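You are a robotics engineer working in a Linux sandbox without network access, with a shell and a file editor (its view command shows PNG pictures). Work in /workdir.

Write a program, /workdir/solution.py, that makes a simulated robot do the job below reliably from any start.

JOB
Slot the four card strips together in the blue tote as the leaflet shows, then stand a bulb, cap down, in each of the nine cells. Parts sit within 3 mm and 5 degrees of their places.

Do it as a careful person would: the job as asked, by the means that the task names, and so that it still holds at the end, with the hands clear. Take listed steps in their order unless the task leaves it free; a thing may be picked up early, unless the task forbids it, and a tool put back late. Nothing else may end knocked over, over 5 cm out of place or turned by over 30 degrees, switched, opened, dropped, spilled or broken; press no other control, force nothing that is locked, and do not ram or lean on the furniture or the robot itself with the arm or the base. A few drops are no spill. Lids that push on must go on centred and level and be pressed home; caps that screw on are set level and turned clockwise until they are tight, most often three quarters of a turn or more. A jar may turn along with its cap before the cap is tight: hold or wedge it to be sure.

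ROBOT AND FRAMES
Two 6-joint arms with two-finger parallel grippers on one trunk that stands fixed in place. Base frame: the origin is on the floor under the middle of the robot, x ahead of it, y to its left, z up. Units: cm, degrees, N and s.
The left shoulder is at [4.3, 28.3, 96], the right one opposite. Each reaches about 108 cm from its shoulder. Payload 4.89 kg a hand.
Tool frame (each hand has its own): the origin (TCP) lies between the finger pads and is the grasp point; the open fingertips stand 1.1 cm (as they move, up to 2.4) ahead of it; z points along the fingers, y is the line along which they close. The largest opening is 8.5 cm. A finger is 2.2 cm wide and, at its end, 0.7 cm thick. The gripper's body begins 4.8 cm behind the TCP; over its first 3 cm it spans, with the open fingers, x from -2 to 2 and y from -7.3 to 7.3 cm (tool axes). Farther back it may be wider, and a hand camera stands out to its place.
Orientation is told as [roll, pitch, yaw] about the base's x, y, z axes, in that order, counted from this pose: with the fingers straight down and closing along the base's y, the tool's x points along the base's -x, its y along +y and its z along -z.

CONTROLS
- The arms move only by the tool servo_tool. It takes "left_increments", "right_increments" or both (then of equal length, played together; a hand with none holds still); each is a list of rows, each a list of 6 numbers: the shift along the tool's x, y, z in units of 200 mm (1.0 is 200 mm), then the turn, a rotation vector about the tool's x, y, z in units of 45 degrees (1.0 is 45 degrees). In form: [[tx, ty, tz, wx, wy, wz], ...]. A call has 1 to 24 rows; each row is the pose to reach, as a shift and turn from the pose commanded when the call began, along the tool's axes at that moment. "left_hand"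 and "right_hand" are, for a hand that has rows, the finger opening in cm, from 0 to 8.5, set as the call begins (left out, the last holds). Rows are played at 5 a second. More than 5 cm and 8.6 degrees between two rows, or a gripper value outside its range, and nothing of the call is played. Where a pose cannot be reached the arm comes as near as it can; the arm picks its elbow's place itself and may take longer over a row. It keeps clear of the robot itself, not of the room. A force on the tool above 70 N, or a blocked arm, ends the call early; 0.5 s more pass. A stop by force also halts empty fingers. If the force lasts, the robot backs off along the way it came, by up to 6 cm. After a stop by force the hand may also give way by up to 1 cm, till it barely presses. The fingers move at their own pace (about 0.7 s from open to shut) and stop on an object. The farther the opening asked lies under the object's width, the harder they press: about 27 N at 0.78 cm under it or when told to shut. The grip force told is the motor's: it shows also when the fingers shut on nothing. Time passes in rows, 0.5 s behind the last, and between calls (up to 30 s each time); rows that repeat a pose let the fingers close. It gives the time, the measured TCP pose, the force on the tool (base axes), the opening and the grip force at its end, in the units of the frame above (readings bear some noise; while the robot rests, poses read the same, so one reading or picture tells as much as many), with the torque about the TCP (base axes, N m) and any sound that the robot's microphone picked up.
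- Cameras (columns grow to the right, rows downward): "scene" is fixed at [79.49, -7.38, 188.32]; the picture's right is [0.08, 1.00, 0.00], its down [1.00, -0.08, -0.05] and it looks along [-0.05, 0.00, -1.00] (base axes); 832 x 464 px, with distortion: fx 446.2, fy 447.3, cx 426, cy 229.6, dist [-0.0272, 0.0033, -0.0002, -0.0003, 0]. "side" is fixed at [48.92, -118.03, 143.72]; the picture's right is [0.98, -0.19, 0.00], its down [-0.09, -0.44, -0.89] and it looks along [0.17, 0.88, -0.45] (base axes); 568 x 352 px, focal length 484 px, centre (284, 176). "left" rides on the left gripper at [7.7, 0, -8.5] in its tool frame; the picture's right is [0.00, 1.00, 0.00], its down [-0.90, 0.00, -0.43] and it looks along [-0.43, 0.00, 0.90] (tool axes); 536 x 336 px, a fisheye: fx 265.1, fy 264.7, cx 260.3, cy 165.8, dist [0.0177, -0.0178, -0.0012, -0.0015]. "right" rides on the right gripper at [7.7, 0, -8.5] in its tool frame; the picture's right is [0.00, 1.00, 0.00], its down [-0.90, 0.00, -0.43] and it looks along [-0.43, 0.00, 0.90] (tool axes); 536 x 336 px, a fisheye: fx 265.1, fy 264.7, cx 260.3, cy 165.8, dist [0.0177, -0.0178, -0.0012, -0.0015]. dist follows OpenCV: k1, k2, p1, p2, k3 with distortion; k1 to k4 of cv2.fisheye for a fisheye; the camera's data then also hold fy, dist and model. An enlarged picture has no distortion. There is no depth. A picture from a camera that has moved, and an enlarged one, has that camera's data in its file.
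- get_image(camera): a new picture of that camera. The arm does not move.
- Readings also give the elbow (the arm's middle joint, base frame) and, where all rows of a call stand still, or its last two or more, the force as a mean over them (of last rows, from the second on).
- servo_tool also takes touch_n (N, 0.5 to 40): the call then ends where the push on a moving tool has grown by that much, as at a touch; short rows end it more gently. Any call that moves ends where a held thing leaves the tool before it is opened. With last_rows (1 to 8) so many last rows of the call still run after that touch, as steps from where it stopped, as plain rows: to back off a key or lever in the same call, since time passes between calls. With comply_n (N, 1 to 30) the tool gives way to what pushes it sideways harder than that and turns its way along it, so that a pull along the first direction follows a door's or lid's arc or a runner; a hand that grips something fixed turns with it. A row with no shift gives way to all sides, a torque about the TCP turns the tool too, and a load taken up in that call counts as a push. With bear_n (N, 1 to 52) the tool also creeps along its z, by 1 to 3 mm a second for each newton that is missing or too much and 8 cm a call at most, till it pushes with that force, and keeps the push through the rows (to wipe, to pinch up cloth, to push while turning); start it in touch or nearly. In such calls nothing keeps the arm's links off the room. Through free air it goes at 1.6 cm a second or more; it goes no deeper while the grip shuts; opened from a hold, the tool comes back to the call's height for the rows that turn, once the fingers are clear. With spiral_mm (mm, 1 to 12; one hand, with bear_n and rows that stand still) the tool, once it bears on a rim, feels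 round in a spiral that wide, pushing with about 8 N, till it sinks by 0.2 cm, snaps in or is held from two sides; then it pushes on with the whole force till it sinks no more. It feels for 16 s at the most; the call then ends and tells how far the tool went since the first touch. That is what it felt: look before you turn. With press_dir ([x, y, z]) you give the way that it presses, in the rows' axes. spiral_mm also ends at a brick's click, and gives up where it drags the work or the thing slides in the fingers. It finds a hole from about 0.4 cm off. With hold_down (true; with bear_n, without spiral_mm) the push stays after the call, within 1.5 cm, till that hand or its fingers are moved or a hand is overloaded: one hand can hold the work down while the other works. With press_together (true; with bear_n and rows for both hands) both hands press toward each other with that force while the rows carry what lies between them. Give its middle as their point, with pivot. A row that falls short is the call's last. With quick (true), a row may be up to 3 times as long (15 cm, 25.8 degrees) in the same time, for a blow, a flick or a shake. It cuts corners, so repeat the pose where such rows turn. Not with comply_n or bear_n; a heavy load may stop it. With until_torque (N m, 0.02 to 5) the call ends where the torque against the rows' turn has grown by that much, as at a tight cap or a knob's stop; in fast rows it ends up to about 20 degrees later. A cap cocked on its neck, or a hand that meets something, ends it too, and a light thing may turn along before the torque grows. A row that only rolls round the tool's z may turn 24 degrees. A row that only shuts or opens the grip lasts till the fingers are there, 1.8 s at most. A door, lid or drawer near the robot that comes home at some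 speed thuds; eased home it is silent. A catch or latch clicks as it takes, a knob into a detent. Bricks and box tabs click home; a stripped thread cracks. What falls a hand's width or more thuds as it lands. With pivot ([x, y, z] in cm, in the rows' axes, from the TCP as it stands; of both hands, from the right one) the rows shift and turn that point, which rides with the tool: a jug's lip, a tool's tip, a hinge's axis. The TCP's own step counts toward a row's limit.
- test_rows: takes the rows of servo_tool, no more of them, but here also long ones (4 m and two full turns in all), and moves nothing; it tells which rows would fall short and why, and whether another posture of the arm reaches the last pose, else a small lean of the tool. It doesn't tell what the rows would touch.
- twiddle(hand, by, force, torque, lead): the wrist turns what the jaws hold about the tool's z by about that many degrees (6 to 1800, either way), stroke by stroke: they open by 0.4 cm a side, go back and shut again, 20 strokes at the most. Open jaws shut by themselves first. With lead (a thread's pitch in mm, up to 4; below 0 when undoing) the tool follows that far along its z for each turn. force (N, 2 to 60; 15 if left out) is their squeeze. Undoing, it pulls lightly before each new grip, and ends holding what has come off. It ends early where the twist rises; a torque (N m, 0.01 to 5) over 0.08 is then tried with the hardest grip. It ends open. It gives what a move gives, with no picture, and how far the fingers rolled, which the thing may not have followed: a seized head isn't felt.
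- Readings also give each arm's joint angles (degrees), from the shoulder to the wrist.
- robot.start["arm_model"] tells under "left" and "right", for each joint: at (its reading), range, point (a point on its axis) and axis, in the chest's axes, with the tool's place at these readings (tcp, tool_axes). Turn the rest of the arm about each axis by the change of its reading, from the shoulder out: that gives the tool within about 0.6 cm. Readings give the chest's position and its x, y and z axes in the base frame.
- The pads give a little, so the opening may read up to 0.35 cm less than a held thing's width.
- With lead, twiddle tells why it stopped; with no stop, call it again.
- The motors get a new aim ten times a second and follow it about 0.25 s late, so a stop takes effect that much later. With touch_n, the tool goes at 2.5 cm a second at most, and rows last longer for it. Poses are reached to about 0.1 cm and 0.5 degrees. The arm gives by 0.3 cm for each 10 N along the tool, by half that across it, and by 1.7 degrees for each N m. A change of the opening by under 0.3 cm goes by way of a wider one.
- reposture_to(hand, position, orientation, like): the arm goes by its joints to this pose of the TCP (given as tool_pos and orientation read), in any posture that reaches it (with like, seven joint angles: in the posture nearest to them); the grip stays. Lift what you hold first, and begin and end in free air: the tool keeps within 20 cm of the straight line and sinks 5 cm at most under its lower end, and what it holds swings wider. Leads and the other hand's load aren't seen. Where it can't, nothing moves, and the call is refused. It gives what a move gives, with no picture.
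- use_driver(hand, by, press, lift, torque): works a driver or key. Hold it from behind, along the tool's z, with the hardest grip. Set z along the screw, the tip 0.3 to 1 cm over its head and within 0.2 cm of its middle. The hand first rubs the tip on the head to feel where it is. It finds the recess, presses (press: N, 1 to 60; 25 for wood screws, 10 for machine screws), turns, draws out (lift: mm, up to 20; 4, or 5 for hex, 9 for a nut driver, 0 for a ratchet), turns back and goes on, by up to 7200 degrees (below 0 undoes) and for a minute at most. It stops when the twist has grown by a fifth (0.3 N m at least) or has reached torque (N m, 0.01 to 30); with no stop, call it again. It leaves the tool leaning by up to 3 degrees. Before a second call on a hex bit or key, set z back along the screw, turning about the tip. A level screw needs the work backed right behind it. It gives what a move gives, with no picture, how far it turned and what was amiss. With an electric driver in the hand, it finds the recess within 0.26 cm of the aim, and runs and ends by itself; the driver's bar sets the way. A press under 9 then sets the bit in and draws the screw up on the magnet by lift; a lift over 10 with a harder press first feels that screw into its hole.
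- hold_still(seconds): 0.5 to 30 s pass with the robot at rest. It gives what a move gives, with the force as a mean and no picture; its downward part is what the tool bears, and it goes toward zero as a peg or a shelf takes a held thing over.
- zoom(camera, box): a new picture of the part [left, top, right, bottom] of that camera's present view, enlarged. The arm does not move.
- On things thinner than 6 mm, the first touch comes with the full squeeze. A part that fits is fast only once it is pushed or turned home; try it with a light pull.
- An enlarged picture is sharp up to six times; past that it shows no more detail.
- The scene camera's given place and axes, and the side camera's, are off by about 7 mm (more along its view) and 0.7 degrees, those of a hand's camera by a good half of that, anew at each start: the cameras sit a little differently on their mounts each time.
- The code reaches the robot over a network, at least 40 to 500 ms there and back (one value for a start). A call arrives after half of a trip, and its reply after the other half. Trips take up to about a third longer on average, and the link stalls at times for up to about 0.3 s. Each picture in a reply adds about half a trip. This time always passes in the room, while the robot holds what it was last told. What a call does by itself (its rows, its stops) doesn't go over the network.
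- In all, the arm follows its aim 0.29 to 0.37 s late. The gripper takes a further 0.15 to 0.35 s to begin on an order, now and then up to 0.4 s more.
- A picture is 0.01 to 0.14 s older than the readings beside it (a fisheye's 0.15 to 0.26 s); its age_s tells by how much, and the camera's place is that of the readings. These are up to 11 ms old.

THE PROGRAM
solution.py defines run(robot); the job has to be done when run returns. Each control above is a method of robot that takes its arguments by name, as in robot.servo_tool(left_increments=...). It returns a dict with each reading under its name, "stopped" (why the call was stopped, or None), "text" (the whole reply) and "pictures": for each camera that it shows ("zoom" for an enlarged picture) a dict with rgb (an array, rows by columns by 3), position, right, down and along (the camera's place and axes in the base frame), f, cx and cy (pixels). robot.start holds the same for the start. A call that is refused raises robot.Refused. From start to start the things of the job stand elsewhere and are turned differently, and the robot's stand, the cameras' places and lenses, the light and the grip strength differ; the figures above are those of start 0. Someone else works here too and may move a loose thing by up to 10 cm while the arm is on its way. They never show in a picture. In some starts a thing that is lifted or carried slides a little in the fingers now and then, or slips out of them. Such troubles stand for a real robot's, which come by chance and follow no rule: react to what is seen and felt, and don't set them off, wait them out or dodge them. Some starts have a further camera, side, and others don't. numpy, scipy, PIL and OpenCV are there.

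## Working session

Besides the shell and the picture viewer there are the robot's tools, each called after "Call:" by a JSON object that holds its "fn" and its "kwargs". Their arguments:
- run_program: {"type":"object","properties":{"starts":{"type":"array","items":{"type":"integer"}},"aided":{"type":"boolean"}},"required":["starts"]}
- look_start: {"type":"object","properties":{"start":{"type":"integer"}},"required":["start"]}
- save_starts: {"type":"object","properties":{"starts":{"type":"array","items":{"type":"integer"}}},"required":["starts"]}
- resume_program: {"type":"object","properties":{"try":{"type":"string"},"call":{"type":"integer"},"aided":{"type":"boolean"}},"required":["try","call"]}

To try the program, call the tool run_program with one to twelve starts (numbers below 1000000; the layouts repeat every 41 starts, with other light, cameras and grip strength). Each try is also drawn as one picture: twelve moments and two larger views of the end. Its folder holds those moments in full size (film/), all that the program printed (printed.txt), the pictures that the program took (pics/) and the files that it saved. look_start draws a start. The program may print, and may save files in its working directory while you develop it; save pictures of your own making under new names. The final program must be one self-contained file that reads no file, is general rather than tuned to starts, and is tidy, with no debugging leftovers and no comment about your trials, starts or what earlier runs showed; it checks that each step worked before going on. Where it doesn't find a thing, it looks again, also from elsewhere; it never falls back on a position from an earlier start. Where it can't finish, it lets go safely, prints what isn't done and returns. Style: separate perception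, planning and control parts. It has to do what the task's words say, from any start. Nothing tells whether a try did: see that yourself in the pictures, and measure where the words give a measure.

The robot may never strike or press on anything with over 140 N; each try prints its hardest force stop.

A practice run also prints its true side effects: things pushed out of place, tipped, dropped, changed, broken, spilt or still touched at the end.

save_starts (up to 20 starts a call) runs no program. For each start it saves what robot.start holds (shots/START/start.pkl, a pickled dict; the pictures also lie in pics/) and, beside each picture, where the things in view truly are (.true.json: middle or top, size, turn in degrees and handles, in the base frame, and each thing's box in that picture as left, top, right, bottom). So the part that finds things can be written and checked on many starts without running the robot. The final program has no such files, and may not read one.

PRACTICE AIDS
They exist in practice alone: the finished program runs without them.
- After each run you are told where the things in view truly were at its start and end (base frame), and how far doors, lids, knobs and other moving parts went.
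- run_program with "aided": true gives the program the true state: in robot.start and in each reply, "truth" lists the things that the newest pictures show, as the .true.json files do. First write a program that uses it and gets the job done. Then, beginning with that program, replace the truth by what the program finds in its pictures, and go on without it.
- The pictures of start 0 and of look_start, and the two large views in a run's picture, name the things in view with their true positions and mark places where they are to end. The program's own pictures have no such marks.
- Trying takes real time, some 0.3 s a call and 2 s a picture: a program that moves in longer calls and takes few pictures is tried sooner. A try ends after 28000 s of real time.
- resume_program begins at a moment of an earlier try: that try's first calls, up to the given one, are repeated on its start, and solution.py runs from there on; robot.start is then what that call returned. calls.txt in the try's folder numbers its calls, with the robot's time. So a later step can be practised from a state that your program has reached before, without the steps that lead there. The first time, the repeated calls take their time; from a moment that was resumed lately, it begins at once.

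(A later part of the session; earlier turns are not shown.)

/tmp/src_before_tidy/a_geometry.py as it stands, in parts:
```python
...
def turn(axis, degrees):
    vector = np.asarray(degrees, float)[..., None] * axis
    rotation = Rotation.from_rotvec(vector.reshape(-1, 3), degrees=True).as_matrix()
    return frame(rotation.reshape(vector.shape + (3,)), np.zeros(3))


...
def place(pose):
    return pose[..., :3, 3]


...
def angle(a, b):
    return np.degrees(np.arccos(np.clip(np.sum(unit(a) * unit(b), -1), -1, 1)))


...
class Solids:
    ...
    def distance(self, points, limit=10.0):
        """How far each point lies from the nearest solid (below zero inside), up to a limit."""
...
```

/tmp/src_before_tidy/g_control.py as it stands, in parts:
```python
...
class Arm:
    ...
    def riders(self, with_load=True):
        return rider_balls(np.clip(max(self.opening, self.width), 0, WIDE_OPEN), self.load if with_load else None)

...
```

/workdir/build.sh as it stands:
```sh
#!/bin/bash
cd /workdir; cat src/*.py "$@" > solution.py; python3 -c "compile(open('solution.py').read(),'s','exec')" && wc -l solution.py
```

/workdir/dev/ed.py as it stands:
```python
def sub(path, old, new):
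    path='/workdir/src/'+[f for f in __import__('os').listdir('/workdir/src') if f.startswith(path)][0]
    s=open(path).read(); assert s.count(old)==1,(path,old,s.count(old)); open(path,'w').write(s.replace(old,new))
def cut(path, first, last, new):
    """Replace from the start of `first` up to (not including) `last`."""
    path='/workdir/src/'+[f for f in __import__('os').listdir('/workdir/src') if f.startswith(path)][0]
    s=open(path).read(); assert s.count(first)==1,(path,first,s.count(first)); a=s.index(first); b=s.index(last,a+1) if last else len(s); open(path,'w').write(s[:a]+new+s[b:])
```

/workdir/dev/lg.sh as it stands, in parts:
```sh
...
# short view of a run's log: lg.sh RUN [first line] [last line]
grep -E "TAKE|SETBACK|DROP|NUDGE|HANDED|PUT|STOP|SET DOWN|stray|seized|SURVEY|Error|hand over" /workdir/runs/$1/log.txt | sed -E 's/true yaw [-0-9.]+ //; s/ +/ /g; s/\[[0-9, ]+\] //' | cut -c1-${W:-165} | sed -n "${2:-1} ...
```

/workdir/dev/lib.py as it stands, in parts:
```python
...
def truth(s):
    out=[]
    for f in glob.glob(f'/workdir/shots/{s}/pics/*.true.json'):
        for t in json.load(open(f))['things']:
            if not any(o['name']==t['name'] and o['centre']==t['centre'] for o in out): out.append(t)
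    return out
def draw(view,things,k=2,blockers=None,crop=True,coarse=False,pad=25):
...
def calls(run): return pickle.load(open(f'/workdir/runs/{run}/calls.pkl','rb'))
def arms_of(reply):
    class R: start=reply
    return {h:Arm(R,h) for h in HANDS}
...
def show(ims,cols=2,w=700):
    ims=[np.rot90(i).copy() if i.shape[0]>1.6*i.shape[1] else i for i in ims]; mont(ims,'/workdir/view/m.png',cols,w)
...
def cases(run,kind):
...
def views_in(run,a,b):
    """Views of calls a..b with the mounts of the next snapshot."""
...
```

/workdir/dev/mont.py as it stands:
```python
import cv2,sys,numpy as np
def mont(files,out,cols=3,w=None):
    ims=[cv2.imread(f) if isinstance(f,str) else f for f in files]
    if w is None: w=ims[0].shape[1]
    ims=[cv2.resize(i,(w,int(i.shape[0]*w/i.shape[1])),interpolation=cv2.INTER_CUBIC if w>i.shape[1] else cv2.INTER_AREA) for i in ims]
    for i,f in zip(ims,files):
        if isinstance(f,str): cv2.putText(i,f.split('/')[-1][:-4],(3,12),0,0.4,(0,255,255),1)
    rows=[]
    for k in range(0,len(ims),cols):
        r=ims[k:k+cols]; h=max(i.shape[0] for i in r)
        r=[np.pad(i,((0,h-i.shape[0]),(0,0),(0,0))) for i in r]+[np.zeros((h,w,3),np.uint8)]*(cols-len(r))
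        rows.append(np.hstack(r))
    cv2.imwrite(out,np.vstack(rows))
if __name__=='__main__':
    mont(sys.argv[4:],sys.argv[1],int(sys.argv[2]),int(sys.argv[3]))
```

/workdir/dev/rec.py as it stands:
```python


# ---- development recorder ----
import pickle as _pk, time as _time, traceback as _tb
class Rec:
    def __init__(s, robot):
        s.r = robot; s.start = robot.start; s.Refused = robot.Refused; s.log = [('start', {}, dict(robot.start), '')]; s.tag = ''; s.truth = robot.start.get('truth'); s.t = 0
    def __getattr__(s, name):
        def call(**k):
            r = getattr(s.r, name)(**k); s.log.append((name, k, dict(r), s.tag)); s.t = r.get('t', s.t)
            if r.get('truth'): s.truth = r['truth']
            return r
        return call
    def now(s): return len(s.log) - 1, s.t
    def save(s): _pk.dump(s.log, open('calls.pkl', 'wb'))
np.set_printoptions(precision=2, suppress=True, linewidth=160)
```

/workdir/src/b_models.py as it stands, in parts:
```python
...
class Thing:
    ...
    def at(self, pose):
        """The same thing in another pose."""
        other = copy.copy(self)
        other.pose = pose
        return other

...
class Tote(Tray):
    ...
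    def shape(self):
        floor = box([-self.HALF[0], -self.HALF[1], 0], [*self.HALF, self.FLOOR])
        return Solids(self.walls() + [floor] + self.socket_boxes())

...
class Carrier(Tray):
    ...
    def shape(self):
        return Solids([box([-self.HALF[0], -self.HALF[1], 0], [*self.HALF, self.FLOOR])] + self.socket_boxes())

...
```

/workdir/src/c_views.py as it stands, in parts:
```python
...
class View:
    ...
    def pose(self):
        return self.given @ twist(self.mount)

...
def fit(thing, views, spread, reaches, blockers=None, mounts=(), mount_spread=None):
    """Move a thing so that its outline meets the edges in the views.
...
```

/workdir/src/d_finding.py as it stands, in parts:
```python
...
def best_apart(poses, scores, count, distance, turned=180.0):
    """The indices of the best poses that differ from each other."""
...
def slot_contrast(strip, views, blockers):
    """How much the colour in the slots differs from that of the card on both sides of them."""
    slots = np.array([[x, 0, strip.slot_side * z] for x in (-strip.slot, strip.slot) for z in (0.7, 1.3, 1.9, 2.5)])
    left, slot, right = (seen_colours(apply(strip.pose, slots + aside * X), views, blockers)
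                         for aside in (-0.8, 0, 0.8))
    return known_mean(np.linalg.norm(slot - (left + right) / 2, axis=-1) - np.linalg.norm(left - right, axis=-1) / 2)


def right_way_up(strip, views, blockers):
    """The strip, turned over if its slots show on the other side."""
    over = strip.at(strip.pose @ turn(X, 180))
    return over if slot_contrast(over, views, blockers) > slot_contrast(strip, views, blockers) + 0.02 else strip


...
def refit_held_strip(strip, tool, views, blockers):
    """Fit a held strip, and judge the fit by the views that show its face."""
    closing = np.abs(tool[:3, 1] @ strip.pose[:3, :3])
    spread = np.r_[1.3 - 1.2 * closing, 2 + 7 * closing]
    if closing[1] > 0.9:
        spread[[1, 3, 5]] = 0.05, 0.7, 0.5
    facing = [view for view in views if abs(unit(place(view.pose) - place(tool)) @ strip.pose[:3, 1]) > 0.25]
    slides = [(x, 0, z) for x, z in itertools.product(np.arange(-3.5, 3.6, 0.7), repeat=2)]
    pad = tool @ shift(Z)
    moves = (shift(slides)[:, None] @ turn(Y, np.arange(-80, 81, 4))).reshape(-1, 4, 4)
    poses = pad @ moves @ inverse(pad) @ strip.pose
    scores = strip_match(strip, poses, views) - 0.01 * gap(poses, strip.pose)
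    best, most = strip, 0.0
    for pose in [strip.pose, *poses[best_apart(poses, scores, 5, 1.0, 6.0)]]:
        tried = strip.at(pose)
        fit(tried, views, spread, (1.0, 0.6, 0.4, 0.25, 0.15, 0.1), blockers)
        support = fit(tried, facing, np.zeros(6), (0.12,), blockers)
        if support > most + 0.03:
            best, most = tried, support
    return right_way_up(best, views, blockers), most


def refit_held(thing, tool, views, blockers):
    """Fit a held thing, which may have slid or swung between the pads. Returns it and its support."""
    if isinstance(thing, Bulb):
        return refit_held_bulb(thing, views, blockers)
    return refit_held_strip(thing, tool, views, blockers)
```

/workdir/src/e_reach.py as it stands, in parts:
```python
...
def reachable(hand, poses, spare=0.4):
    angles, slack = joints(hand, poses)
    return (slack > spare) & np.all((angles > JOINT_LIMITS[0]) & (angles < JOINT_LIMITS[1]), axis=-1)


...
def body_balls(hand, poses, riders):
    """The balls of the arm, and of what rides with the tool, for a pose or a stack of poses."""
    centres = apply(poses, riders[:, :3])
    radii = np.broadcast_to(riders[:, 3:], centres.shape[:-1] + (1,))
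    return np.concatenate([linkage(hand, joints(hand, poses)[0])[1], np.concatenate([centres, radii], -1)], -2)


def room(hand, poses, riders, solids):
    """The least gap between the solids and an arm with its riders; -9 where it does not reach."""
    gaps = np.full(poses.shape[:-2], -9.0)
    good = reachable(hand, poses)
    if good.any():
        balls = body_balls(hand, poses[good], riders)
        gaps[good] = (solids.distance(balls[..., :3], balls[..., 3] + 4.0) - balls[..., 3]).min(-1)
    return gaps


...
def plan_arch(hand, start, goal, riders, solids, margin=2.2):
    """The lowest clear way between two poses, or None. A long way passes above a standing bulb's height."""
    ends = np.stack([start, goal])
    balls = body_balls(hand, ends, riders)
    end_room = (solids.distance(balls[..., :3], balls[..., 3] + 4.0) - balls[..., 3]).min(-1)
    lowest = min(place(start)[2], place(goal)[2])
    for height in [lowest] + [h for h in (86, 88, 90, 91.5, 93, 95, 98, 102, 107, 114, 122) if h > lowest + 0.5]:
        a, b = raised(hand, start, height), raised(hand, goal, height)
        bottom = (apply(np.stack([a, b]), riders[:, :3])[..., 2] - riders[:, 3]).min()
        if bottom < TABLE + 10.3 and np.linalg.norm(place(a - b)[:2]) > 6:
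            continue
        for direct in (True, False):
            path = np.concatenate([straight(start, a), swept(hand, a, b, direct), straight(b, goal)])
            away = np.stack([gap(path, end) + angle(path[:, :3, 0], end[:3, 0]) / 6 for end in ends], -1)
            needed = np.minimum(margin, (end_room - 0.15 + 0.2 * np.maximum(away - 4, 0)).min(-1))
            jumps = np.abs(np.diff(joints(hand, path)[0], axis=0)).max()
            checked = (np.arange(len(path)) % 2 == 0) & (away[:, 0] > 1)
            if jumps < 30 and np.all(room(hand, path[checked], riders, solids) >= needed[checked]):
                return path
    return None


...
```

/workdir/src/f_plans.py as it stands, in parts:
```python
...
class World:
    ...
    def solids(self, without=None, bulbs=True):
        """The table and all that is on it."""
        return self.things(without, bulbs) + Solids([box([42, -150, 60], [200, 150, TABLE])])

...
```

```bash
cd /workdir; f(){ grep -n -B$2 -A$3 "SETBACK" runs/021_start$1/log.txt | grep -v "slow\|fit " | sed -E 's/true yaw [-0-9.]+ //; s/ +/ /g' | cut -c1-175; }; echo 87; f 87 6 12 | head -24; echo 93; f 93 7 4 | tail -14
```

```text
87
181-312 710.0 there True Bulb [67.6 -4.84 80.69] yaw 137.5 tilt 0.0 err [ 0.1 0.06 -0.08] tilt 0
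182-312 710.0 PUT bulb 8
183-312 710.0 TAKE right Bulb [ 55.79 -41.03 80.35] yaw 0.0 tilt 0.0 err [ 0.19 -0.13 -0.02] tilt 0 [0. 0. 1.25] tool tilt 0 lean 0 open 6.5
185-315 716.2 there True Bulb [ 55.82 -40.96 80.29] yaw 0.0 tilt 0.0 err [ 0.22 -0.06 -0.08] tilt 0
186-317 721.0 follow right free left [-0.04 0.03 0.02] F [ 0.3 -1.2 0.9]
187:319 724.0 SETBACK in seize the fingers did not get hold
191-333 752.5 SURVEY grooves [('brown', -1), ('brown', 1), ('white', -1), ('white', 1)] cells 8 bulbs 1 strips 0
192-333 752.5 Tote [74.98 -4.82 74. ] yaw 90.3 tilt 0.0 err [ 0.18 -0.02 0. ] tilt 0 
193-333 752.5 Carrier [ 72.69 -35.53 74. ] yaw 0.1 tilt 0.0 err [ 0.19 -0.03 0. ] tilt 0 
194-333 752.5 Holder [68.17 21.4 74. ] yaw 11.0 tilt 0.0 
195-333 752.5 Bulb [ 55.89 -47.48 76.54] yaw 1.3 tilt 76.2 err [ 0.25 -0.07 0.07] tilt 78 unsure
196-337 769.6 closer Bulb [ 55.83 -47.47 76.36] yaw 1.1 tilt 79.4 err [ 0.19 -0.03 -0. ] tilt 78
197-337 769.6 TAKE right Bulb [ 55.83 -47.47 76.36] yaw 1.1 tilt 79.4 err [ 0.19 -0.03 -0. ] tilt 78 [0. 0.43 1.17] tool tilt 59 lean 20 open 6.5
199-340 777.8 there True Bulb [ 55.75 -47.4 76.33] yaw 1.1 tilt 79.4 err [ 0.11 0.04 -0.04] tilt 78
93
143-211 532.6 there True Bulb [84.28 -6.13 80.72] yaw 39.1 tilt 0.0 err [-0.12 -0.03 -0.05] tilt 0
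144-211 532.6 PUT bulb 4
145-211 532.6 TAKE right Bulb [ 70.38 -45.36 80.35] yaw 0.0 tilt 0.0 err [-0.12 -0.06 -0.02] tilt 0 [0. 0. 1.25] tool tilt 0 lean 0 open 6.5
146:213 539.5 SETBACK in take the thing to be taken is no longer in its place
150-226 575.2 SURVEY grooves [('brown', -1), ('brown', 1), ('white', -1), ('white', 1)] cells 4 bulbs 5 strips 0
--
237-348 912.6 seized 4.84
238-355 929.8 held 0.82 [ 0.14 0.04 0.17 -0.27 -2.25 0. ] Bulb [69.53 -5.09 90.1 ] yaw -126.8 tilt 2.3 err [ 0.08 -0.14 0.03] tilt 2
242-355 929.8 check Tote (-1, 1) off [ 0.11 -0.04 0.35 -0.5 -2.21 0.22] tray moved [ 0.01 -0.05 -0. ]
243-357 941.3 follow right free left [-0.04 -0.03 0.2 ] F [-1.1 0.4 0.3]
244:358 945.5 SETBACK in follow the right arm stopped: stopped in row 13 (right hand): the arm was blocked (forearm on something outside); the commanded pose is now the measur
246-365 963.6 SURVEY grooves [('brown', -1), ('brown', 1), ('white', -1), ('white', 1)] cells 8 bulbs 0 strips 0
247-365 963.6 Tote [77.57 2.44 74. ] yaw 86.1 tilt 0.0 err [-0.13 -0.06 0. ] tilt 0 
248-365 963.6 Carrier [ 77.36 -30.53 74. ] yaw 0.1 tilt 0.0 err [-0.14 -0.03 -0. ] tilt 0 
```

```bash
cd /workdir; sed -n '225,275p' runs/021_start93/log.txt | grep -v "slow\|fit " | sed -E 's/true yaw [-0-9.]+ //; s/ +/ /g' | cut -c1-175; cd dev; python3 - <<'E'
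from lib import *
L=calls('021_start93')
for i in (356,357,358,359):
    r=L[i][2]; print(i,L[i][0],{k:r[k] for k in ('right_tool_pos','right_orientation','right_joint angles','right_elbow','right_contact_force','left_tool_pos','left_elbow','left_joint angles') if k in r})
V,w=views_in('021_start93',355,361)
print([ (v.i,v.cam) for v in V])
A=arms_of(L[358][2]); a=A['right']
B=body_balls('right',a.pose,a.riders()); d=w.solids().distance(B[:,:3],30)-B[:,3]; print(np.c_[B,d][:24]); print('to left',(A['left'].solids().distance(B[:,:3],30)-B[:,3]).min())
E
```

```text
329 856.8 check Tote (0, 1) off [-0.06 -0.34 0.13 0.11 0.27 0.07] tray moved [0.04 0.03 0. ]
331 864.4 follow right free left [ 0.01 -0.09 0.01] F [0.8 0.2 0.1]
332 868.2 follow right touched left [-0.12 -0.01 -0.69] F [-0.4 -0.4 0.5]
336 874.7 there True Bulb [70.2 2.95 80.68] yaw -46.9 tilt 0.0 err [-0.1 -0.15 -0.09] tilt 0
336 874.7 PUT bulb 8
342 893.0 closer Bulb [ 88.1 -13.59 76.37] yaw 178.1 tilt 76.2 err [-0.07 0. -0.1 ] tilt 79
342 893.0 TAKE right Bulb [ 88.1 -13.59 76.37] yaw 178.1 tilt 76.2 err [-0.07 0. -0.1 ] tilt 79 [0. 1.17 0.43] tool tilt 6 lean 70 open 6.5
345 905.1 there True Bulb [ 88.07 -13.67 76.33] yaw 178.1 tilt 76.2 err [-0.1 -0.08 -0.14] tilt 79
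347 910.8 follow right free left [ 0.07 -0.16 0.03] F [-0.5 -0.4 0. ]
348 912.6 seized 4.84
355 929.8 held 0.82 [ 0.14 0.04 0.17 -0.27 -2.25 0. ] Bulb [69.53 -5.09 90.1 ] yaw -126.8 tilt 2.3 err [ 0.08 -0.14 0.03] tilt 2
355 929.8 check Tote (-1, 1) off [ 0.11 -0.04 0.35 -0.5 -2.21 0.22] tray moved [ 0.01 -0.05 -0. ]
357 941.3 follow right free left [-0.04 -0.03 0.2 ] F [-1.1 0.4 0.3]
358 945.5 SETBACK in follow the right arm stopped: stopped in row 13 (right hand): the arm was blocked (forearm on something outside); the commanded pose is now the measured o
365 963.6 SURVEY grooves [('brown', -1), ('brown', 1), ('white', -1), ('white', 1)] cells 8 bulbs 0 strips 0
365 963.6 Tote [77.57 2.44 74. ] yaw 86.1 tilt 0.0 err [-0.13 -0.06 0. ] tilt 0 
365 963.6 Carrier [ 77.36 -30.53 74. ] yaw 0.1 tilt 0.0 err [-0.14 -0.03 -0. ] tilt 0 
365 963.6 Holder [71.97 28.99 74. ] yaw 3.0 tilt 0.0 
372 981.4 held 0.90 [-0.02 -0.1 -0.03 0.66 2.14 -0. ] Bulb [ 69.4 -38.34 86.04] yaw -104.8 tilt 2.4 err [-0.06 -0.07 -0.02] tilt 3
372 981.4 check Carrier (-1, -1) off [-0.22 -0.05 -0.41 0.6 2.33 0.07] tray moved [ 0.01 -0.02 -0. ]
374 991.0 follow right free left [ 0.01 0.07 -0.24] F [ 0.1 0.4 -0.5]
375 995.1 follow right touched left [-0.02 0.04 -0.63] F [0.1 0.1 1.1]
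379 1001.1 there True Bulb [ 69.26 -38.47 80.94] yaw -104.9 tilt 0.0 err [-0.14 -0.07 -0.03] tilt 0
379 1001.1 PUT bulb 8
394 1041.3 SURVEY grooves [('brown', -1), ('brown', 1), ('white', -1), ('white', 1)] cells 8 bulbs 1 strips 0
394 1041.3 Tote [77.61 2.41 74. ] yaw 86.0 tilt 0.0 err [-0.09 -0.09 0. ] tilt 0 
394 1041.3 Carrier [ 77.34 -30.51 74. ] yaw 0.2 tilt 0.0 err [-0.16 -0.01 -0. ] tilt 0 
394 1041.3 Holder [71.97 28.99 74. ] yaw 3.0 tilt 0.0 
394 1041.3 Bulb [ 69.29 -38.48 80.95] yaw -0.0 tilt 0.9 err [-0.08 -0.1 -0.02] tilt 0 
394 1041.3 TAKE right Bulb [ 69.29 -38.48 80.95] yaw -0.0 tilt 0.9 err [-0.08 -0.1 -0.02] tilt 0 [0. 0. 1.25] tool tilt 1 lean 0 open 6.5
397 1052.6 there True Bulb [ 69.27 -38.44 80.9 ] yaw -0.0 tilt 0.9 err [-0.1 -0.06 -0.07] tilt 0
399 1058.1 follow right free left [-0.08 0.01 0. ] F [ 0.1 -0.3 1. ]
400 1059.7 seized 4.84
405 1071.9 held 0.90 [-0.22 -0.06 0.02 -0.05 -1.16 -0. ] Bulb [69.57 -4.99 89.68] yaw 33.9 tilt 1.2 err [ 0. -0.07 0.01] tilt 1
405 1071.9 check Tote (-1, 1) off [-0.03 0.05 -0.07 -0.2 -1.15 -0.06] tray moved [-0.04 0.04 -0. ]
356 servo_tool {'right_tool_pos': [68.96, -5.86, 90.12], 'right_orientation': [0.9, 72.2, -125.9], 'right_joint angles': [5.0, 47.3, 0.0, 110.4, 221.9, 44.8, 160.8], 'right_elbow': [37.31, -38.54, 124.66], 'right_contact_force': [-0.4, -0.6, -0.9], 'left_tool_pos': [73.5, 2.71, 95.58], 'left_elbow': [36.6, 36.58, 124.7], 'left_joint angles': [8.2, 47.3, 0.0, 55.4, 82.1, 49.0, -150.0]}
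357 servo_tool {'right_tool_pos': [68.99, -5.73, 83.92], 'right_orientation': [0.4, 72.6, -126.9], 'right_joint angles': [5.2, 56.1, 0.0, 107.7, 228.9, 45.3, 161.8], 'right_elbow': [40.88, -38.15, 119.57], 'right_contact_force': [-1.1, 0.4, 0.3], 'left_tool_pos': [73.5, 2.72, 95.58], 'left_elbow': [36.6, 36.58, 124.7], 'left_joint angles': [8.2, 47.3, 0.0, 55.4, 82.1, 49.0, -150.0]}
358 servo_tool {'right_tool_pos': [68.39, -5.88, 83.09], 'right_orientation': [1.5, 73.0, -125.9], 'right_joint angles': [5.1, 57.3, 0.0, 108.2, 231.2, 45.2, 161.9], 'right_elbow': [41.64, -37.86, 119.06], 'right_contact_force': [-0.6, 0.3, -0.2], 'left_tool_pos': [73.49, 2.71, 95.58], 'left_elbow': [36.6, 36.58, 124.7], 'left_joint angles': [8.2, 47.3, 0.0, 55.4, 82.1, 49.0, -150.0]}
359 servo_tool {'right_tool_pos': [68.4, -5.89, 93.12], 'right_orientation': [1.4, 73.0, -126.0], 'right_joint angles': [5.1, 43.6, 0.0, 111.9, 221.1, 45.2, 161.9], 'right_elbow': [35.14, -38.91, 126.93], 'right_contact_force': [-0.3, -1.0, 0.0], 'left_tool_pos': [73.5, 2.71, 95.57], 'left_elbow': [36.6, 36.58, 124.7], 'left_joint angles': [8.2, 47.3, 0.0, 55.4, 82.1, 49.0, -150.0]}
[(355, 'left'), (361, 'scene')]
[[  4.76 -28.06  96.     6.5   23.5 ]
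 [ 13.66 -27.26 101.75   6.5   23.5 ]
 [ 22.56 -26.47 107.5    6.5   23.5 ]
 [ 31.46 -25.68 113.25   6.5   23.5 ]
 [ 40.36 -24.89 119.     6.5   23.5 ]
 [ 41.6  -38.83 119.     7.    23.  ]
 [ 40.98 -31.86 119.     7.    23.  ]
 [ 41.6  -38.83 119.     4.8   25.2 ]
 [ 43.   -38.71 113.58   4.8   25.2 ]
 [ 44.4  -38.58 108.15   4.8   25.2 ]
 [ 45.8  -38.46 102.73   4.8   23.93]
 [ 47.2  -38.33  97.31   4.8   18.51]
 [ 48.6  -38.21  91.89   4.8   13.09]
 [ 50.   -38.09  86.47   4.8    7.67]
 [ 51.4  -37.96  81.05   4.8    2.25]
 [ 51.57 -39.95  81.05   4.6    2.45]
 [ 51.12 -34.84  81.05   4.6    2.45]
 [ 50.66 -29.73  81.05   4.6    2.45]
 [ 50.21 -24.61  81.05   4.6    2.45]
 [ 49.39 -24.69  79.23   4.6    0.63]
 [ 51.85 -24.47  84.7    4.6    6.1 ]
 [ 54.31 -24.25  90.16   4.6   11.56]
 [ 53.15 -25.77  90.75   4.6   12.15]
 [ 56.64 -21.21  88.99   4.6   10.39]]
to left 12.657476986841043
```

```bash
cd /workdir/dev; python3 - <<'E'
from lib import *
L=calls('021_start87')
for i in range(314,321):
    r=L[i][2]; T=[t for t in r.get('truth') or [] if 'pearl' in t['name'] and t['centre'][0]<62]
    print(i,L[i][0],{k:v for k,v in L[i][1].items() if 'incr' not in k},r.get('t'),r.get('right_tool_pos'),r.get('right_gripper_width'),r.get('right_contact_force'),[(t['centre'],t['tilt']) for t in T],[l for l in r.get('text','').split('\n') if 'sound' in l or 'thud' in l or 'click' in l])
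E
cd ..; sed -n '1,75p' runs/021_start92/log.txt | grep -v "slow\|fit \|     Bulb" | sed -E 's/true yaw [-0-9.]+ //; s/ +/ /g' | cut -c1-175
```

```text
314 servo_tool {} 716.2 [55.55, -40.98, 89.54] 6.59 [-0.4, -1.2, -0.1] [([55.6, -40.9, 78.4], 0)] []
315 get_image {'camera': 'right'} None None None None [([55.6, -40.9, 78.4], 0)] []
316 servo_tool {} 717.8 [55.89, -41.01, 86.54] 6.59 [0.3, -0.8, 0.6] [([55.6, -45.5, 76.1], 78)] ['heard: thud']
317 servo_tool {'touch_n': 10} 721.0 [55.86, -40.99, 81.52] 6.59 [0.3, -1.2, 0.9] [([55.6, -45.5, 76.0], 78)] []
318 servo_tool {'right_hand': 3.8200000000000003} 722.4 [55.86, -40.98, 81.53] 3.84 [0.5, 0.6, -0.3] [([55.6, -45.5, 76.0], 78)] []
319 servo_tool {'right_hand': 6.5} 724.0 [55.86, -40.98, 81.53] 6.55 [-0.5, 1.2, -1.0] [([55.6, -45.5, 76.0], 78)] []
320 servo_tool {} 726.2 [55.91, -40.83, 85.41] 6.55 [-0.9, -0.1, -0.1] [([55.6, -45.5, 76.0], 78)] []
 32 97.6 SURVEY grooves [] cells 0 bulbs 9 strips 4
 32 97.6 Tote [81.88 6.76 74. ] yaw -19.7 tilt 0.0 err [-0.02 -0.04 -0. ] tilt 0 
 32 97.6 Carrier [ 82.46 -25.52 74. ] yaw -0.1 tilt 0.0 err [-0.04 -0.02 -0. ] tilt 0 
 32 97.6 Holder [76.17 34.74 74. ] yaw -10.8 tilt 0.0 
 32 97.6 white [75.66 32.28 78.12] yaw -11.0 tilt 0.4 err [-0.04 -0.12 0.02] tilt 0 
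 32 97.6 white [77.55 42.11 78.09] yaw -11.0 tilt 0.2 err [-0.05 -0.09 -0.01] tilt 0 
 32 97.6 brown [74.69 27.38 78.1 ] yaw -11.0 tilt 0.1 err [-0.11 -0.02 -0. ] tilt 0 
 32 97.6 brown [76.6 37.21 78.1 ] yaw -11.0 tilt 0.2 err [-0. -0.09 -0. ] tilt 0 
 32 97.6 TAKE left white [77.55 42.11 78.09] yaw -11.0 tilt 0.2 err [-0.05 -0.09 -0.01] tilt 0 [0. 0. 2.38] tool tilt 0 lean 0 open 3.0
 35 116.8 there True white [77.55 42.12 78.08] yaw -11.0 tilt 0.2 err [-0.05 -0.08 -0.02] tilt 0
 37 122.5 follow left free left [ 0.18 -0. 0.01] F [-0.2 -0.3 -0.4]
 38 124.4 seized 0.3
 44 141.7 held 0.84 [-0.08 -0.05 -0.02 0.53 -0.22 -0.2 ] white [80.66 3.29 87.97] yaw -19.6 tilt 4.6 err [-0.14 -0.01 -0.03] tilt 5
 44 141.7 check Tote ('white', -1) off [-0.06 0.03 0.04 0.2 -0.41 0.15] tray moved [-0.01 -0.01 0. ]
 46 149.0 follow left free left [-0.06 0.01 -0.06] F [0. 0.4 0.1]
 48 154.9 follow left free left [-0.01 0.07 -0.27] F [-1. 0.4 8.8]
 53 161.8 PUT strip [('white', -1)]
 53 161.8 TAKE left white [75.66 32.28 78.12] yaw -11.0 tilt 0.4 err [-0.04 -0.02 0.02] tilt 0 [0. 0. 2.38] tool tilt 0 lean 0 open 3.0
 56 168.0 there True white [75.66 32.25 78.12] yaw -11.1 tilt 0.4 err [-0.04 -0.05 0.02] tilt 0
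 58 173.5 follow left free left [-0.11 -0.14 -0.1 ] F [ 0.7 -0.7 -0.1]
 59 175.6 seized 0.27
 63 181.4 held 0.72 [ -0.63 -0.03 0.02 -179.65 -0.04 0.07] white [82.63 10.29 87.96] yaw -19.8 tilt 175.0 err [-0.57 0.19 0.06] tilt 5
 63 181.4 check Tote ('white', 1) off [ -0.65 -0.06 -0.02 -179.83 0.34 0. ] tray moved [ 0.06 -0.08 -0. ]
 63 181.4 SETBACK in put_strip there is no way to put the held thing
 71 207.3 SURVEY grooves [('white', -1)] cells 0 bulbs 9 strips 2
 71 207.3 Tote [81.99 6.7 74. ] yaw -19.3 tilt 0.0 err [-0.01 0. -0. ] tilt 0 
 71 207.3 Carrier [ 82.46 -25.52 74. ] yaw -0.1 tilt 0.0 err [-0.04 -0.02 -0. ] tilt 0 
 71 207.3 Holder [76.17 34.74 74. ] yaw -10.8 tilt 0.0 
 71 207.3 brown [74.69 27.38 78.1 ] yaw -11.0 tilt 0.1 err [-0.01 -0.02 -0. ] tilt 0 
 71 207.3 brown [76.6 37.21 78.1 ] yaw -11.0 tilt 0.2 err [-0. -0.09 -0. ] tilt 0 
 71 207.3 hand over left (array([ 72., -16., 93.]), 'tilts 75 79', array([-7.38, 0. , 2.28]))
 78 229.3 held 0.81 [ 0.66 -0.04 0.06 179.8 0.55 0.19] white [ 73.09 -18.2 92.49] yaw 53.0 tilt 75.3 err [-0.01 -0.1 -0.01] tilt 75
 78 229.3 hand over left None
 78 229.3 SET DOWN
 83 250.6 follow left touched left [-0.07 -0.13 -0.91] F [ 0.4 -1. 0.3]
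 85 255.8 SETBACK in hand_over the strip can be neither put in nor passed on
102 296.3 there True Holder [76.16 34.74 74. ] yaw -10.9 tilt 0.0 err [-0.04 -0.06 -0. ] tilt 0
102 296.3 stray white [76.16 34.74 74. ] [96, 98, 100, 102, 89] white [90.2 45.66 77.4 ] yaw 89.7 tilt 1.3 err [-0.1 -0.14 0.1 ] tilt 0 0.77
```

```bash
cd /workdir/dev; python3 - <<'E'
from lib import *
for i,t,tool,V,B,T in cases('021_start92','held'):
    if i==63:
        best,most=refit_held(t,tool,V,B); up=best.at(best.pose@turn(X,180))
        print(most,[(v.cam,round(slot_contrast(up,[v],B),3),round(slot_contrast(best,[v],B),3)) for v in V])
        show([draw(v,[up],k=3,blockers=B) for v in V],2,700)
E
```

```text
0.7222222222222222 [('left', np.float32(-0.062), np.float32(-0.01)), ('right', np.float32(-0.012), np.float32(-0.007))]
```

View /workdir/view/m.png

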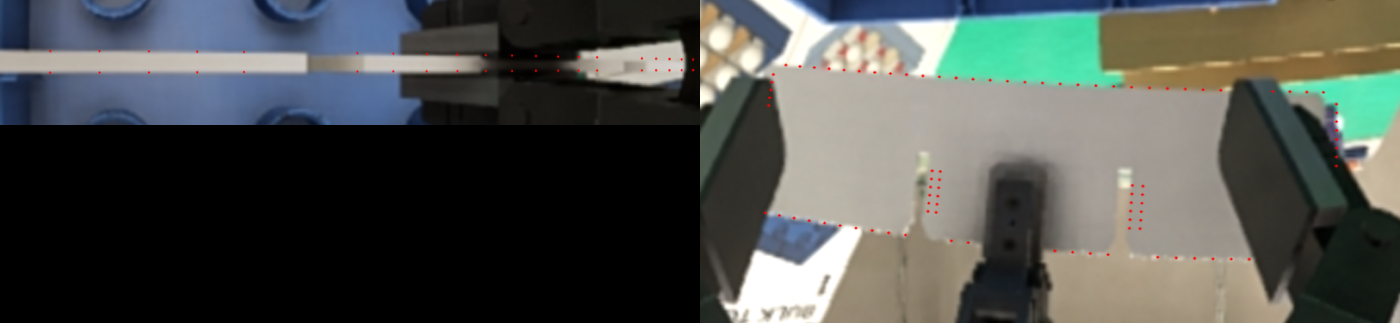

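```bash
cd /workdir/dev; cat > t_hs.py <<'E'
"""Held strips: errors of the refit against the truth."""
from lib import *
from multiprocessing import Pool
def one(run):
    out=[]
    try: C=cases(run,'held')
    except Exception as e: return out
    for i,t,tool,V,B,T in C:
        if not isinstance(t,Strip): continue
        T=[x for x in T if t.colour+' part' in x['name']]
        if not T: continue
        best,most=refit_held(t,tool,V,B); tr=min(T,key=lambda x:np.linalg.norm(x['centre']-place(best.pose)))
        e=(place(best.pose)-tr['centre'])@best.pose[:3,:3]; e0=(place(t.pose)-tr['centre'])@best.pose[:3,:3]
        out.append((run,i,t.stray,round(most,2),e,e0,round(angle(best.pose[:3,2],Z)-tr['tilt'],1)))
    return out
if __name__=='__main__':
    runs=[os.path.basename(os.path.dirname(f)) for f in sorted(glob.glob('/workdir/runs/0*/cases.pkl')) if os.path.basename(os.path.dirname(f))[:3] in sys.argv[1].split(',')]
    R=sum(Pool(2).map(one,runs,1),[]); E=np.array([r[4] for r in R])
    print(len(R),'rms',np.sqrt((E**2).mean(0)),'support min',min(r[3] for r in R))
    for r in R:
        if np.abs(r[4]).max()>0.3 or abs(r[6])>2 or r[3]<0.55: print(*r)
E
time OMP_NUM_THREADS=1 python3 t_hs.py 014,015,017,018,021
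```

```text
194 rms [0.2  0.05 0.14] support min 0.0
014_start26 98 False 0.0 [-2.39 -0.02  1.5 ] [-2.39 -0.02  1.5 ] -21.2
014_start26 103 False 0.0 [ 0.55 -0.08  0.59] [ 0.55 -0.08  0.59] -10.5
015_start20 85 False 0.0 [ 0.11 -0.01 -0.06] [ 0.11 -0.01 -0.06] -0.3
021_start88 62 False 0.67 [0.47 0.05 0.04] [-0.04  0.04 -0.03] 0.2
021_start92 63 False 0.72 [-0.61  0.02 -0.01] [ 0.02 -0.02  0.01] 170.0
real	2m0.955s
user	3m38.105s
sys	0m8.111s
```

```bash
cd /workdir/dev; python3 - <<'E'
from ed import *
cut('d_', """    best, most = strip, 0.0
    for pose in [strip.pose""", "def refit_held(", """    guesses = [(strip.pose, 0.25)] + [(pose, 1.0) for pose in [strip.pose, *poses[best_apart(poses, scores, 5, 1.0, 6.0)]]]
    best, most = strip, 0.0
    for pose, farthest in guesses:
        tried = strip.at(pose)
        fit(tried, views, spread, np.minimum((1.0, 0.6, 0.4, 0.25, 0.15, 0.1), farthest), blockers)
        support = fit(tried, facing, np.zeros(6), (0.12,), blockers)
        if support > most + 0.03:
            best, most = tried, support
    return right_way_up(best, facing, blockers) if strip.stray and facing else best, most


""")
sub('d_', """    guesses = [(strip.pose, 0.25)] + [(pose, 1.0) for pose in [strip.pose, *poses[best_apart(poses, scores, 5, 1.0, 6.0)]]]
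    best, most = strip, 0.0
    for pose, farthest in guesses:
""", """    likely = poses[best_apart(poses, scores, 5, 1.0, 6.0)]
    best, most = strip, 0.0
    for pose, farthest in [(strip.pose, 0.25), (strip.pose, 1.0)] + [(pose, 1.0) for pose in likely]:
""")
sub('d_', """    return right_way_up(best, facing, blockers) if strip.stray and facing else best, most
""", """    if strip.stray and facing:
        best = right_way_up(best, facing, blockers)
    return best, most
""")
sub('e_', """def room(hand, poses, riders, solids):
    \"\"\"The least gap between the solids and an arm with its riders; -9 where it does not reach.\"\"\"
    gaps = np.full(poses.shape[:-2], -9.0)
    good = reachable(hand, poses)
    if good.any():
        balls = body_balls(hand, poses[good], riders)
        gaps[good] = (solids.distance(balls[..., :3], balls[..., 3] + 4.0) - balls[..., 3]).min(-1)
    return gaps
""", """def least_gap(hand, poses, riders, solids):
    \"\"\"The least gap between the solids and an arm with its riders.

    The arm's links count as thicker than they are, since a small turn of the tool swings them far.\"\"\"
    balls = body_balls(hand, poses, riders)
    balls[..., :-len(riders), 3] += 2.5
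    return (solids.distance(balls[..., :3], balls[..., 3] + 4.0) - balls[..., 3]).min(-1)


def room(hand, poses, riders, solids):
    \"\"\"The least gap in each of the poses; -9 where the arm does not reach.\"\"\"
    gaps = np.full(poses.shape[:-2], -9.0)
    good = reachable(hand, poses)
    if good.any():
        gaps[good] = least_gap(hand, poses[good], riders, solids)
    return gaps
""")
sub('e_', """    balls = body_balls(hand, ends, riders)
    end_room = (solids.distance(balls[..., :3], balls[..., 3] + 4.0) - balls[..., 3]).min(-1)
""", """    end_room = least_gap(hand, ends, riders, solids)
""")
E
time OMP_NUM_THREADS=1 python3 t_hs.py 014,015,017,018,021; cat t_plan.py | head -40
```

```text
194 rms [0.2  0.05 0.14] support min 0.0
014_start26 98 False 0.0 [-2.39 -0.02  1.5 ] [-2.39 -0.02  1.5 ] -21.2
014_start26 103 False 0.0 [ 0.55 -0.08  0.59] [ 0.55 -0.08  0.59] -10.5
015_start20 85 False 0.0 [ 0.11 -0.01 -0.06] [ 0.11 -0.01 -0.06] -0.3
021_start92 78 False 0.81 [-0.04 -0.05  0.08] [-0.69 -0.    0.02] 29.7
from lib import *
def true_world(s):
    T=truth(s); w=World(); v=View(start(s)['pictures']['scene'],np.zeros(6))
    t=named(T,'tote')[0]; w.tote=Tote(standing(*t['centre'][:2],t['yaw']))
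    t=named(T,'carrier'); w.carrier=Carrier(standing(*t[0]['centre'][:2],t[0]['yaw'])) if t else find_standing(Carrier(None),[v],range(-45,45,10))
    S=named(T,'partition'); w.strips=[Strip(t['name'].split()[0],standing(*t['centre'][:2],t['yaw'],t['centre'][2])) for t in S]
    w.holder=Holder(standing(*np.mean([t['centre'] for t in S],0)[:2],S[0]['yaw']))
    w.leaflet=find_standing(Leaflet(None),[v],range(-60,61,10)); w.table,w.spots=find_table(v)
    for t in named(T,'pearl'):
        R=turn(Z,t['yaw'])@turn(Y,t['tilt']); w.bulbs.append(Bulb(frame(R[:3,:3],np.array(t['centre'])+1.97*R[:3,2])))
    w.surveyed=True; return w
def dry(w):
    aims={h:parked(h) for h in HANDS}; out=[]
    def go(h,goal,riders,tag):
        r=plan_route(h,aims[h],goal,riders,w.obstacles())
        if r is None: out.append('NOROUTE-'+tag+str(joints(h,aims[h])[0].round())+str(joints(h,goal)[0].round()))
        aims[h]=goal
    for i in range(25):
        if not w.left_to_do(): break
        if w.open_grooves(): take=plan_strip_take([s for s in w.strips if s.colour==w.open_grooves()[0][0]],aims,w)
        else: take=plan_next_bulb(aims,w)
        if take is None: out.append('NOTAKE'); break
        h=take.hand; tool=take.thing.pose@take.grasp; go(h,backed(tool,BACK_OFF),hand_balls(take.pinch.opening),'take'); w.remove(take.thing); load=held(take.thing,tool); aims[h]=raised(h,tool,place(tool)[2]+3)
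        riders=np.vstack([hand_balls(4.8 if isinstance(load,Bulb) else .3),Solids(balls=load.balls()).moved(load.pose).balls])
        if isinstance(load,Strip): put=plan_strip_put(h,load,aims[h],w)[0]
        else: put=next(filter(None,(plan_bulb_put(k,h,load,aims[h],w) for k in BULB_LEANS)))
        go(h,put.poses[0]@inverse(load.pose),riders,'put'); aims[h]=backed(put.poses[-1]@inverse(load.pose),BACK_OFF)
        if isinstance(load,Strip): w.grooves.add(put.key)
        else: w.add_bulb(load.at(put.poses[-1]))
        out.append(f"{h[0]}{angle(-take.grasp[:3,2],Z):.0f}"+('' if put.tray is w.tote else 'C' if put.tray else 'T'))
    return ' '.join(out)
if __name__=='__main__':
    for s in map(int,sys.argv[1:]):
        t=time.time(); print(s,dry(true_world(s)),round(time.time()-t),flush=True)
real	2m9.422s
user	3m58.533s
sys	0m7.535s
```

```bash
cd /workdir/dev; export OMP_NUM_THREADS=1; (python3 t_plan.py $(seq 0 2 40) > /tmp/p0.txt 2>&1 & python3 t_plan.py $(seq 1 2 40) > /tmp/p1.txt 2>&1; wait); sort -n /tmp/p0.txt /tmp/p1.txt | sed 's/\b[lr]0 //g' | cut -c1-120
```

```text
0 r20 r10 6
1 r20 r20 r10 4
2 l38 r10 r10 r38 7
3 r20 r10 r40 8
4 l10 r30 r20 r10 r10 6
5 5
6 l10 r10 r10 4
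7 r30 r20 r10 r80T r20 8
8 5
9 4
10 r30 r20 r20 r10 r10 r48 r59 r48C 21
11 r20 r10 r80T r20 7
12 r20 r10 r10 5
13 4
14 r38 6
15 r20 5
16 r10 4
17 r30 r20 r10 5
18 r10 r80T r20 7
19 l10 r10 r10 4
20 r20 r10 r10 4
21 l10 l10 r30 r30 r30 r20 r10 r10 6
22 r20 r10 r10 5
23 r10 r80T r20 13
24 l10 l38 l10 r38 r30 r20 r64 r54 r80T r20 22
25 r38 6
26 l10 l10 r30 r20 r38 r20 15
27 l38 r20 r20 r10 r20 12
28 4
29 l10 l20 l30 r30 r20 r20 10
30 l10 r20 5
31 l10 l10 r20 r20 r10 r10 r30 9
32 r30 r48 9
33 l10 l10 r30 r20 r20 r10 r10 r54 8
34 l10 r20 r10 r64 r59C 23
35 r20 r10 r10 r65T r20 17
36 r20 r30 r80C 10
37 r20 5
38 r30 r20 r20 r10 r80T r20 14
39 r20 r10 r10 r30 21
40 r10 4
```

```bash
cd /workdir; ./build.sh dev/rec.py dev/trace.py; grep -n '.\{121,\}' src/*.py
```

```text
2595 solution.py
```

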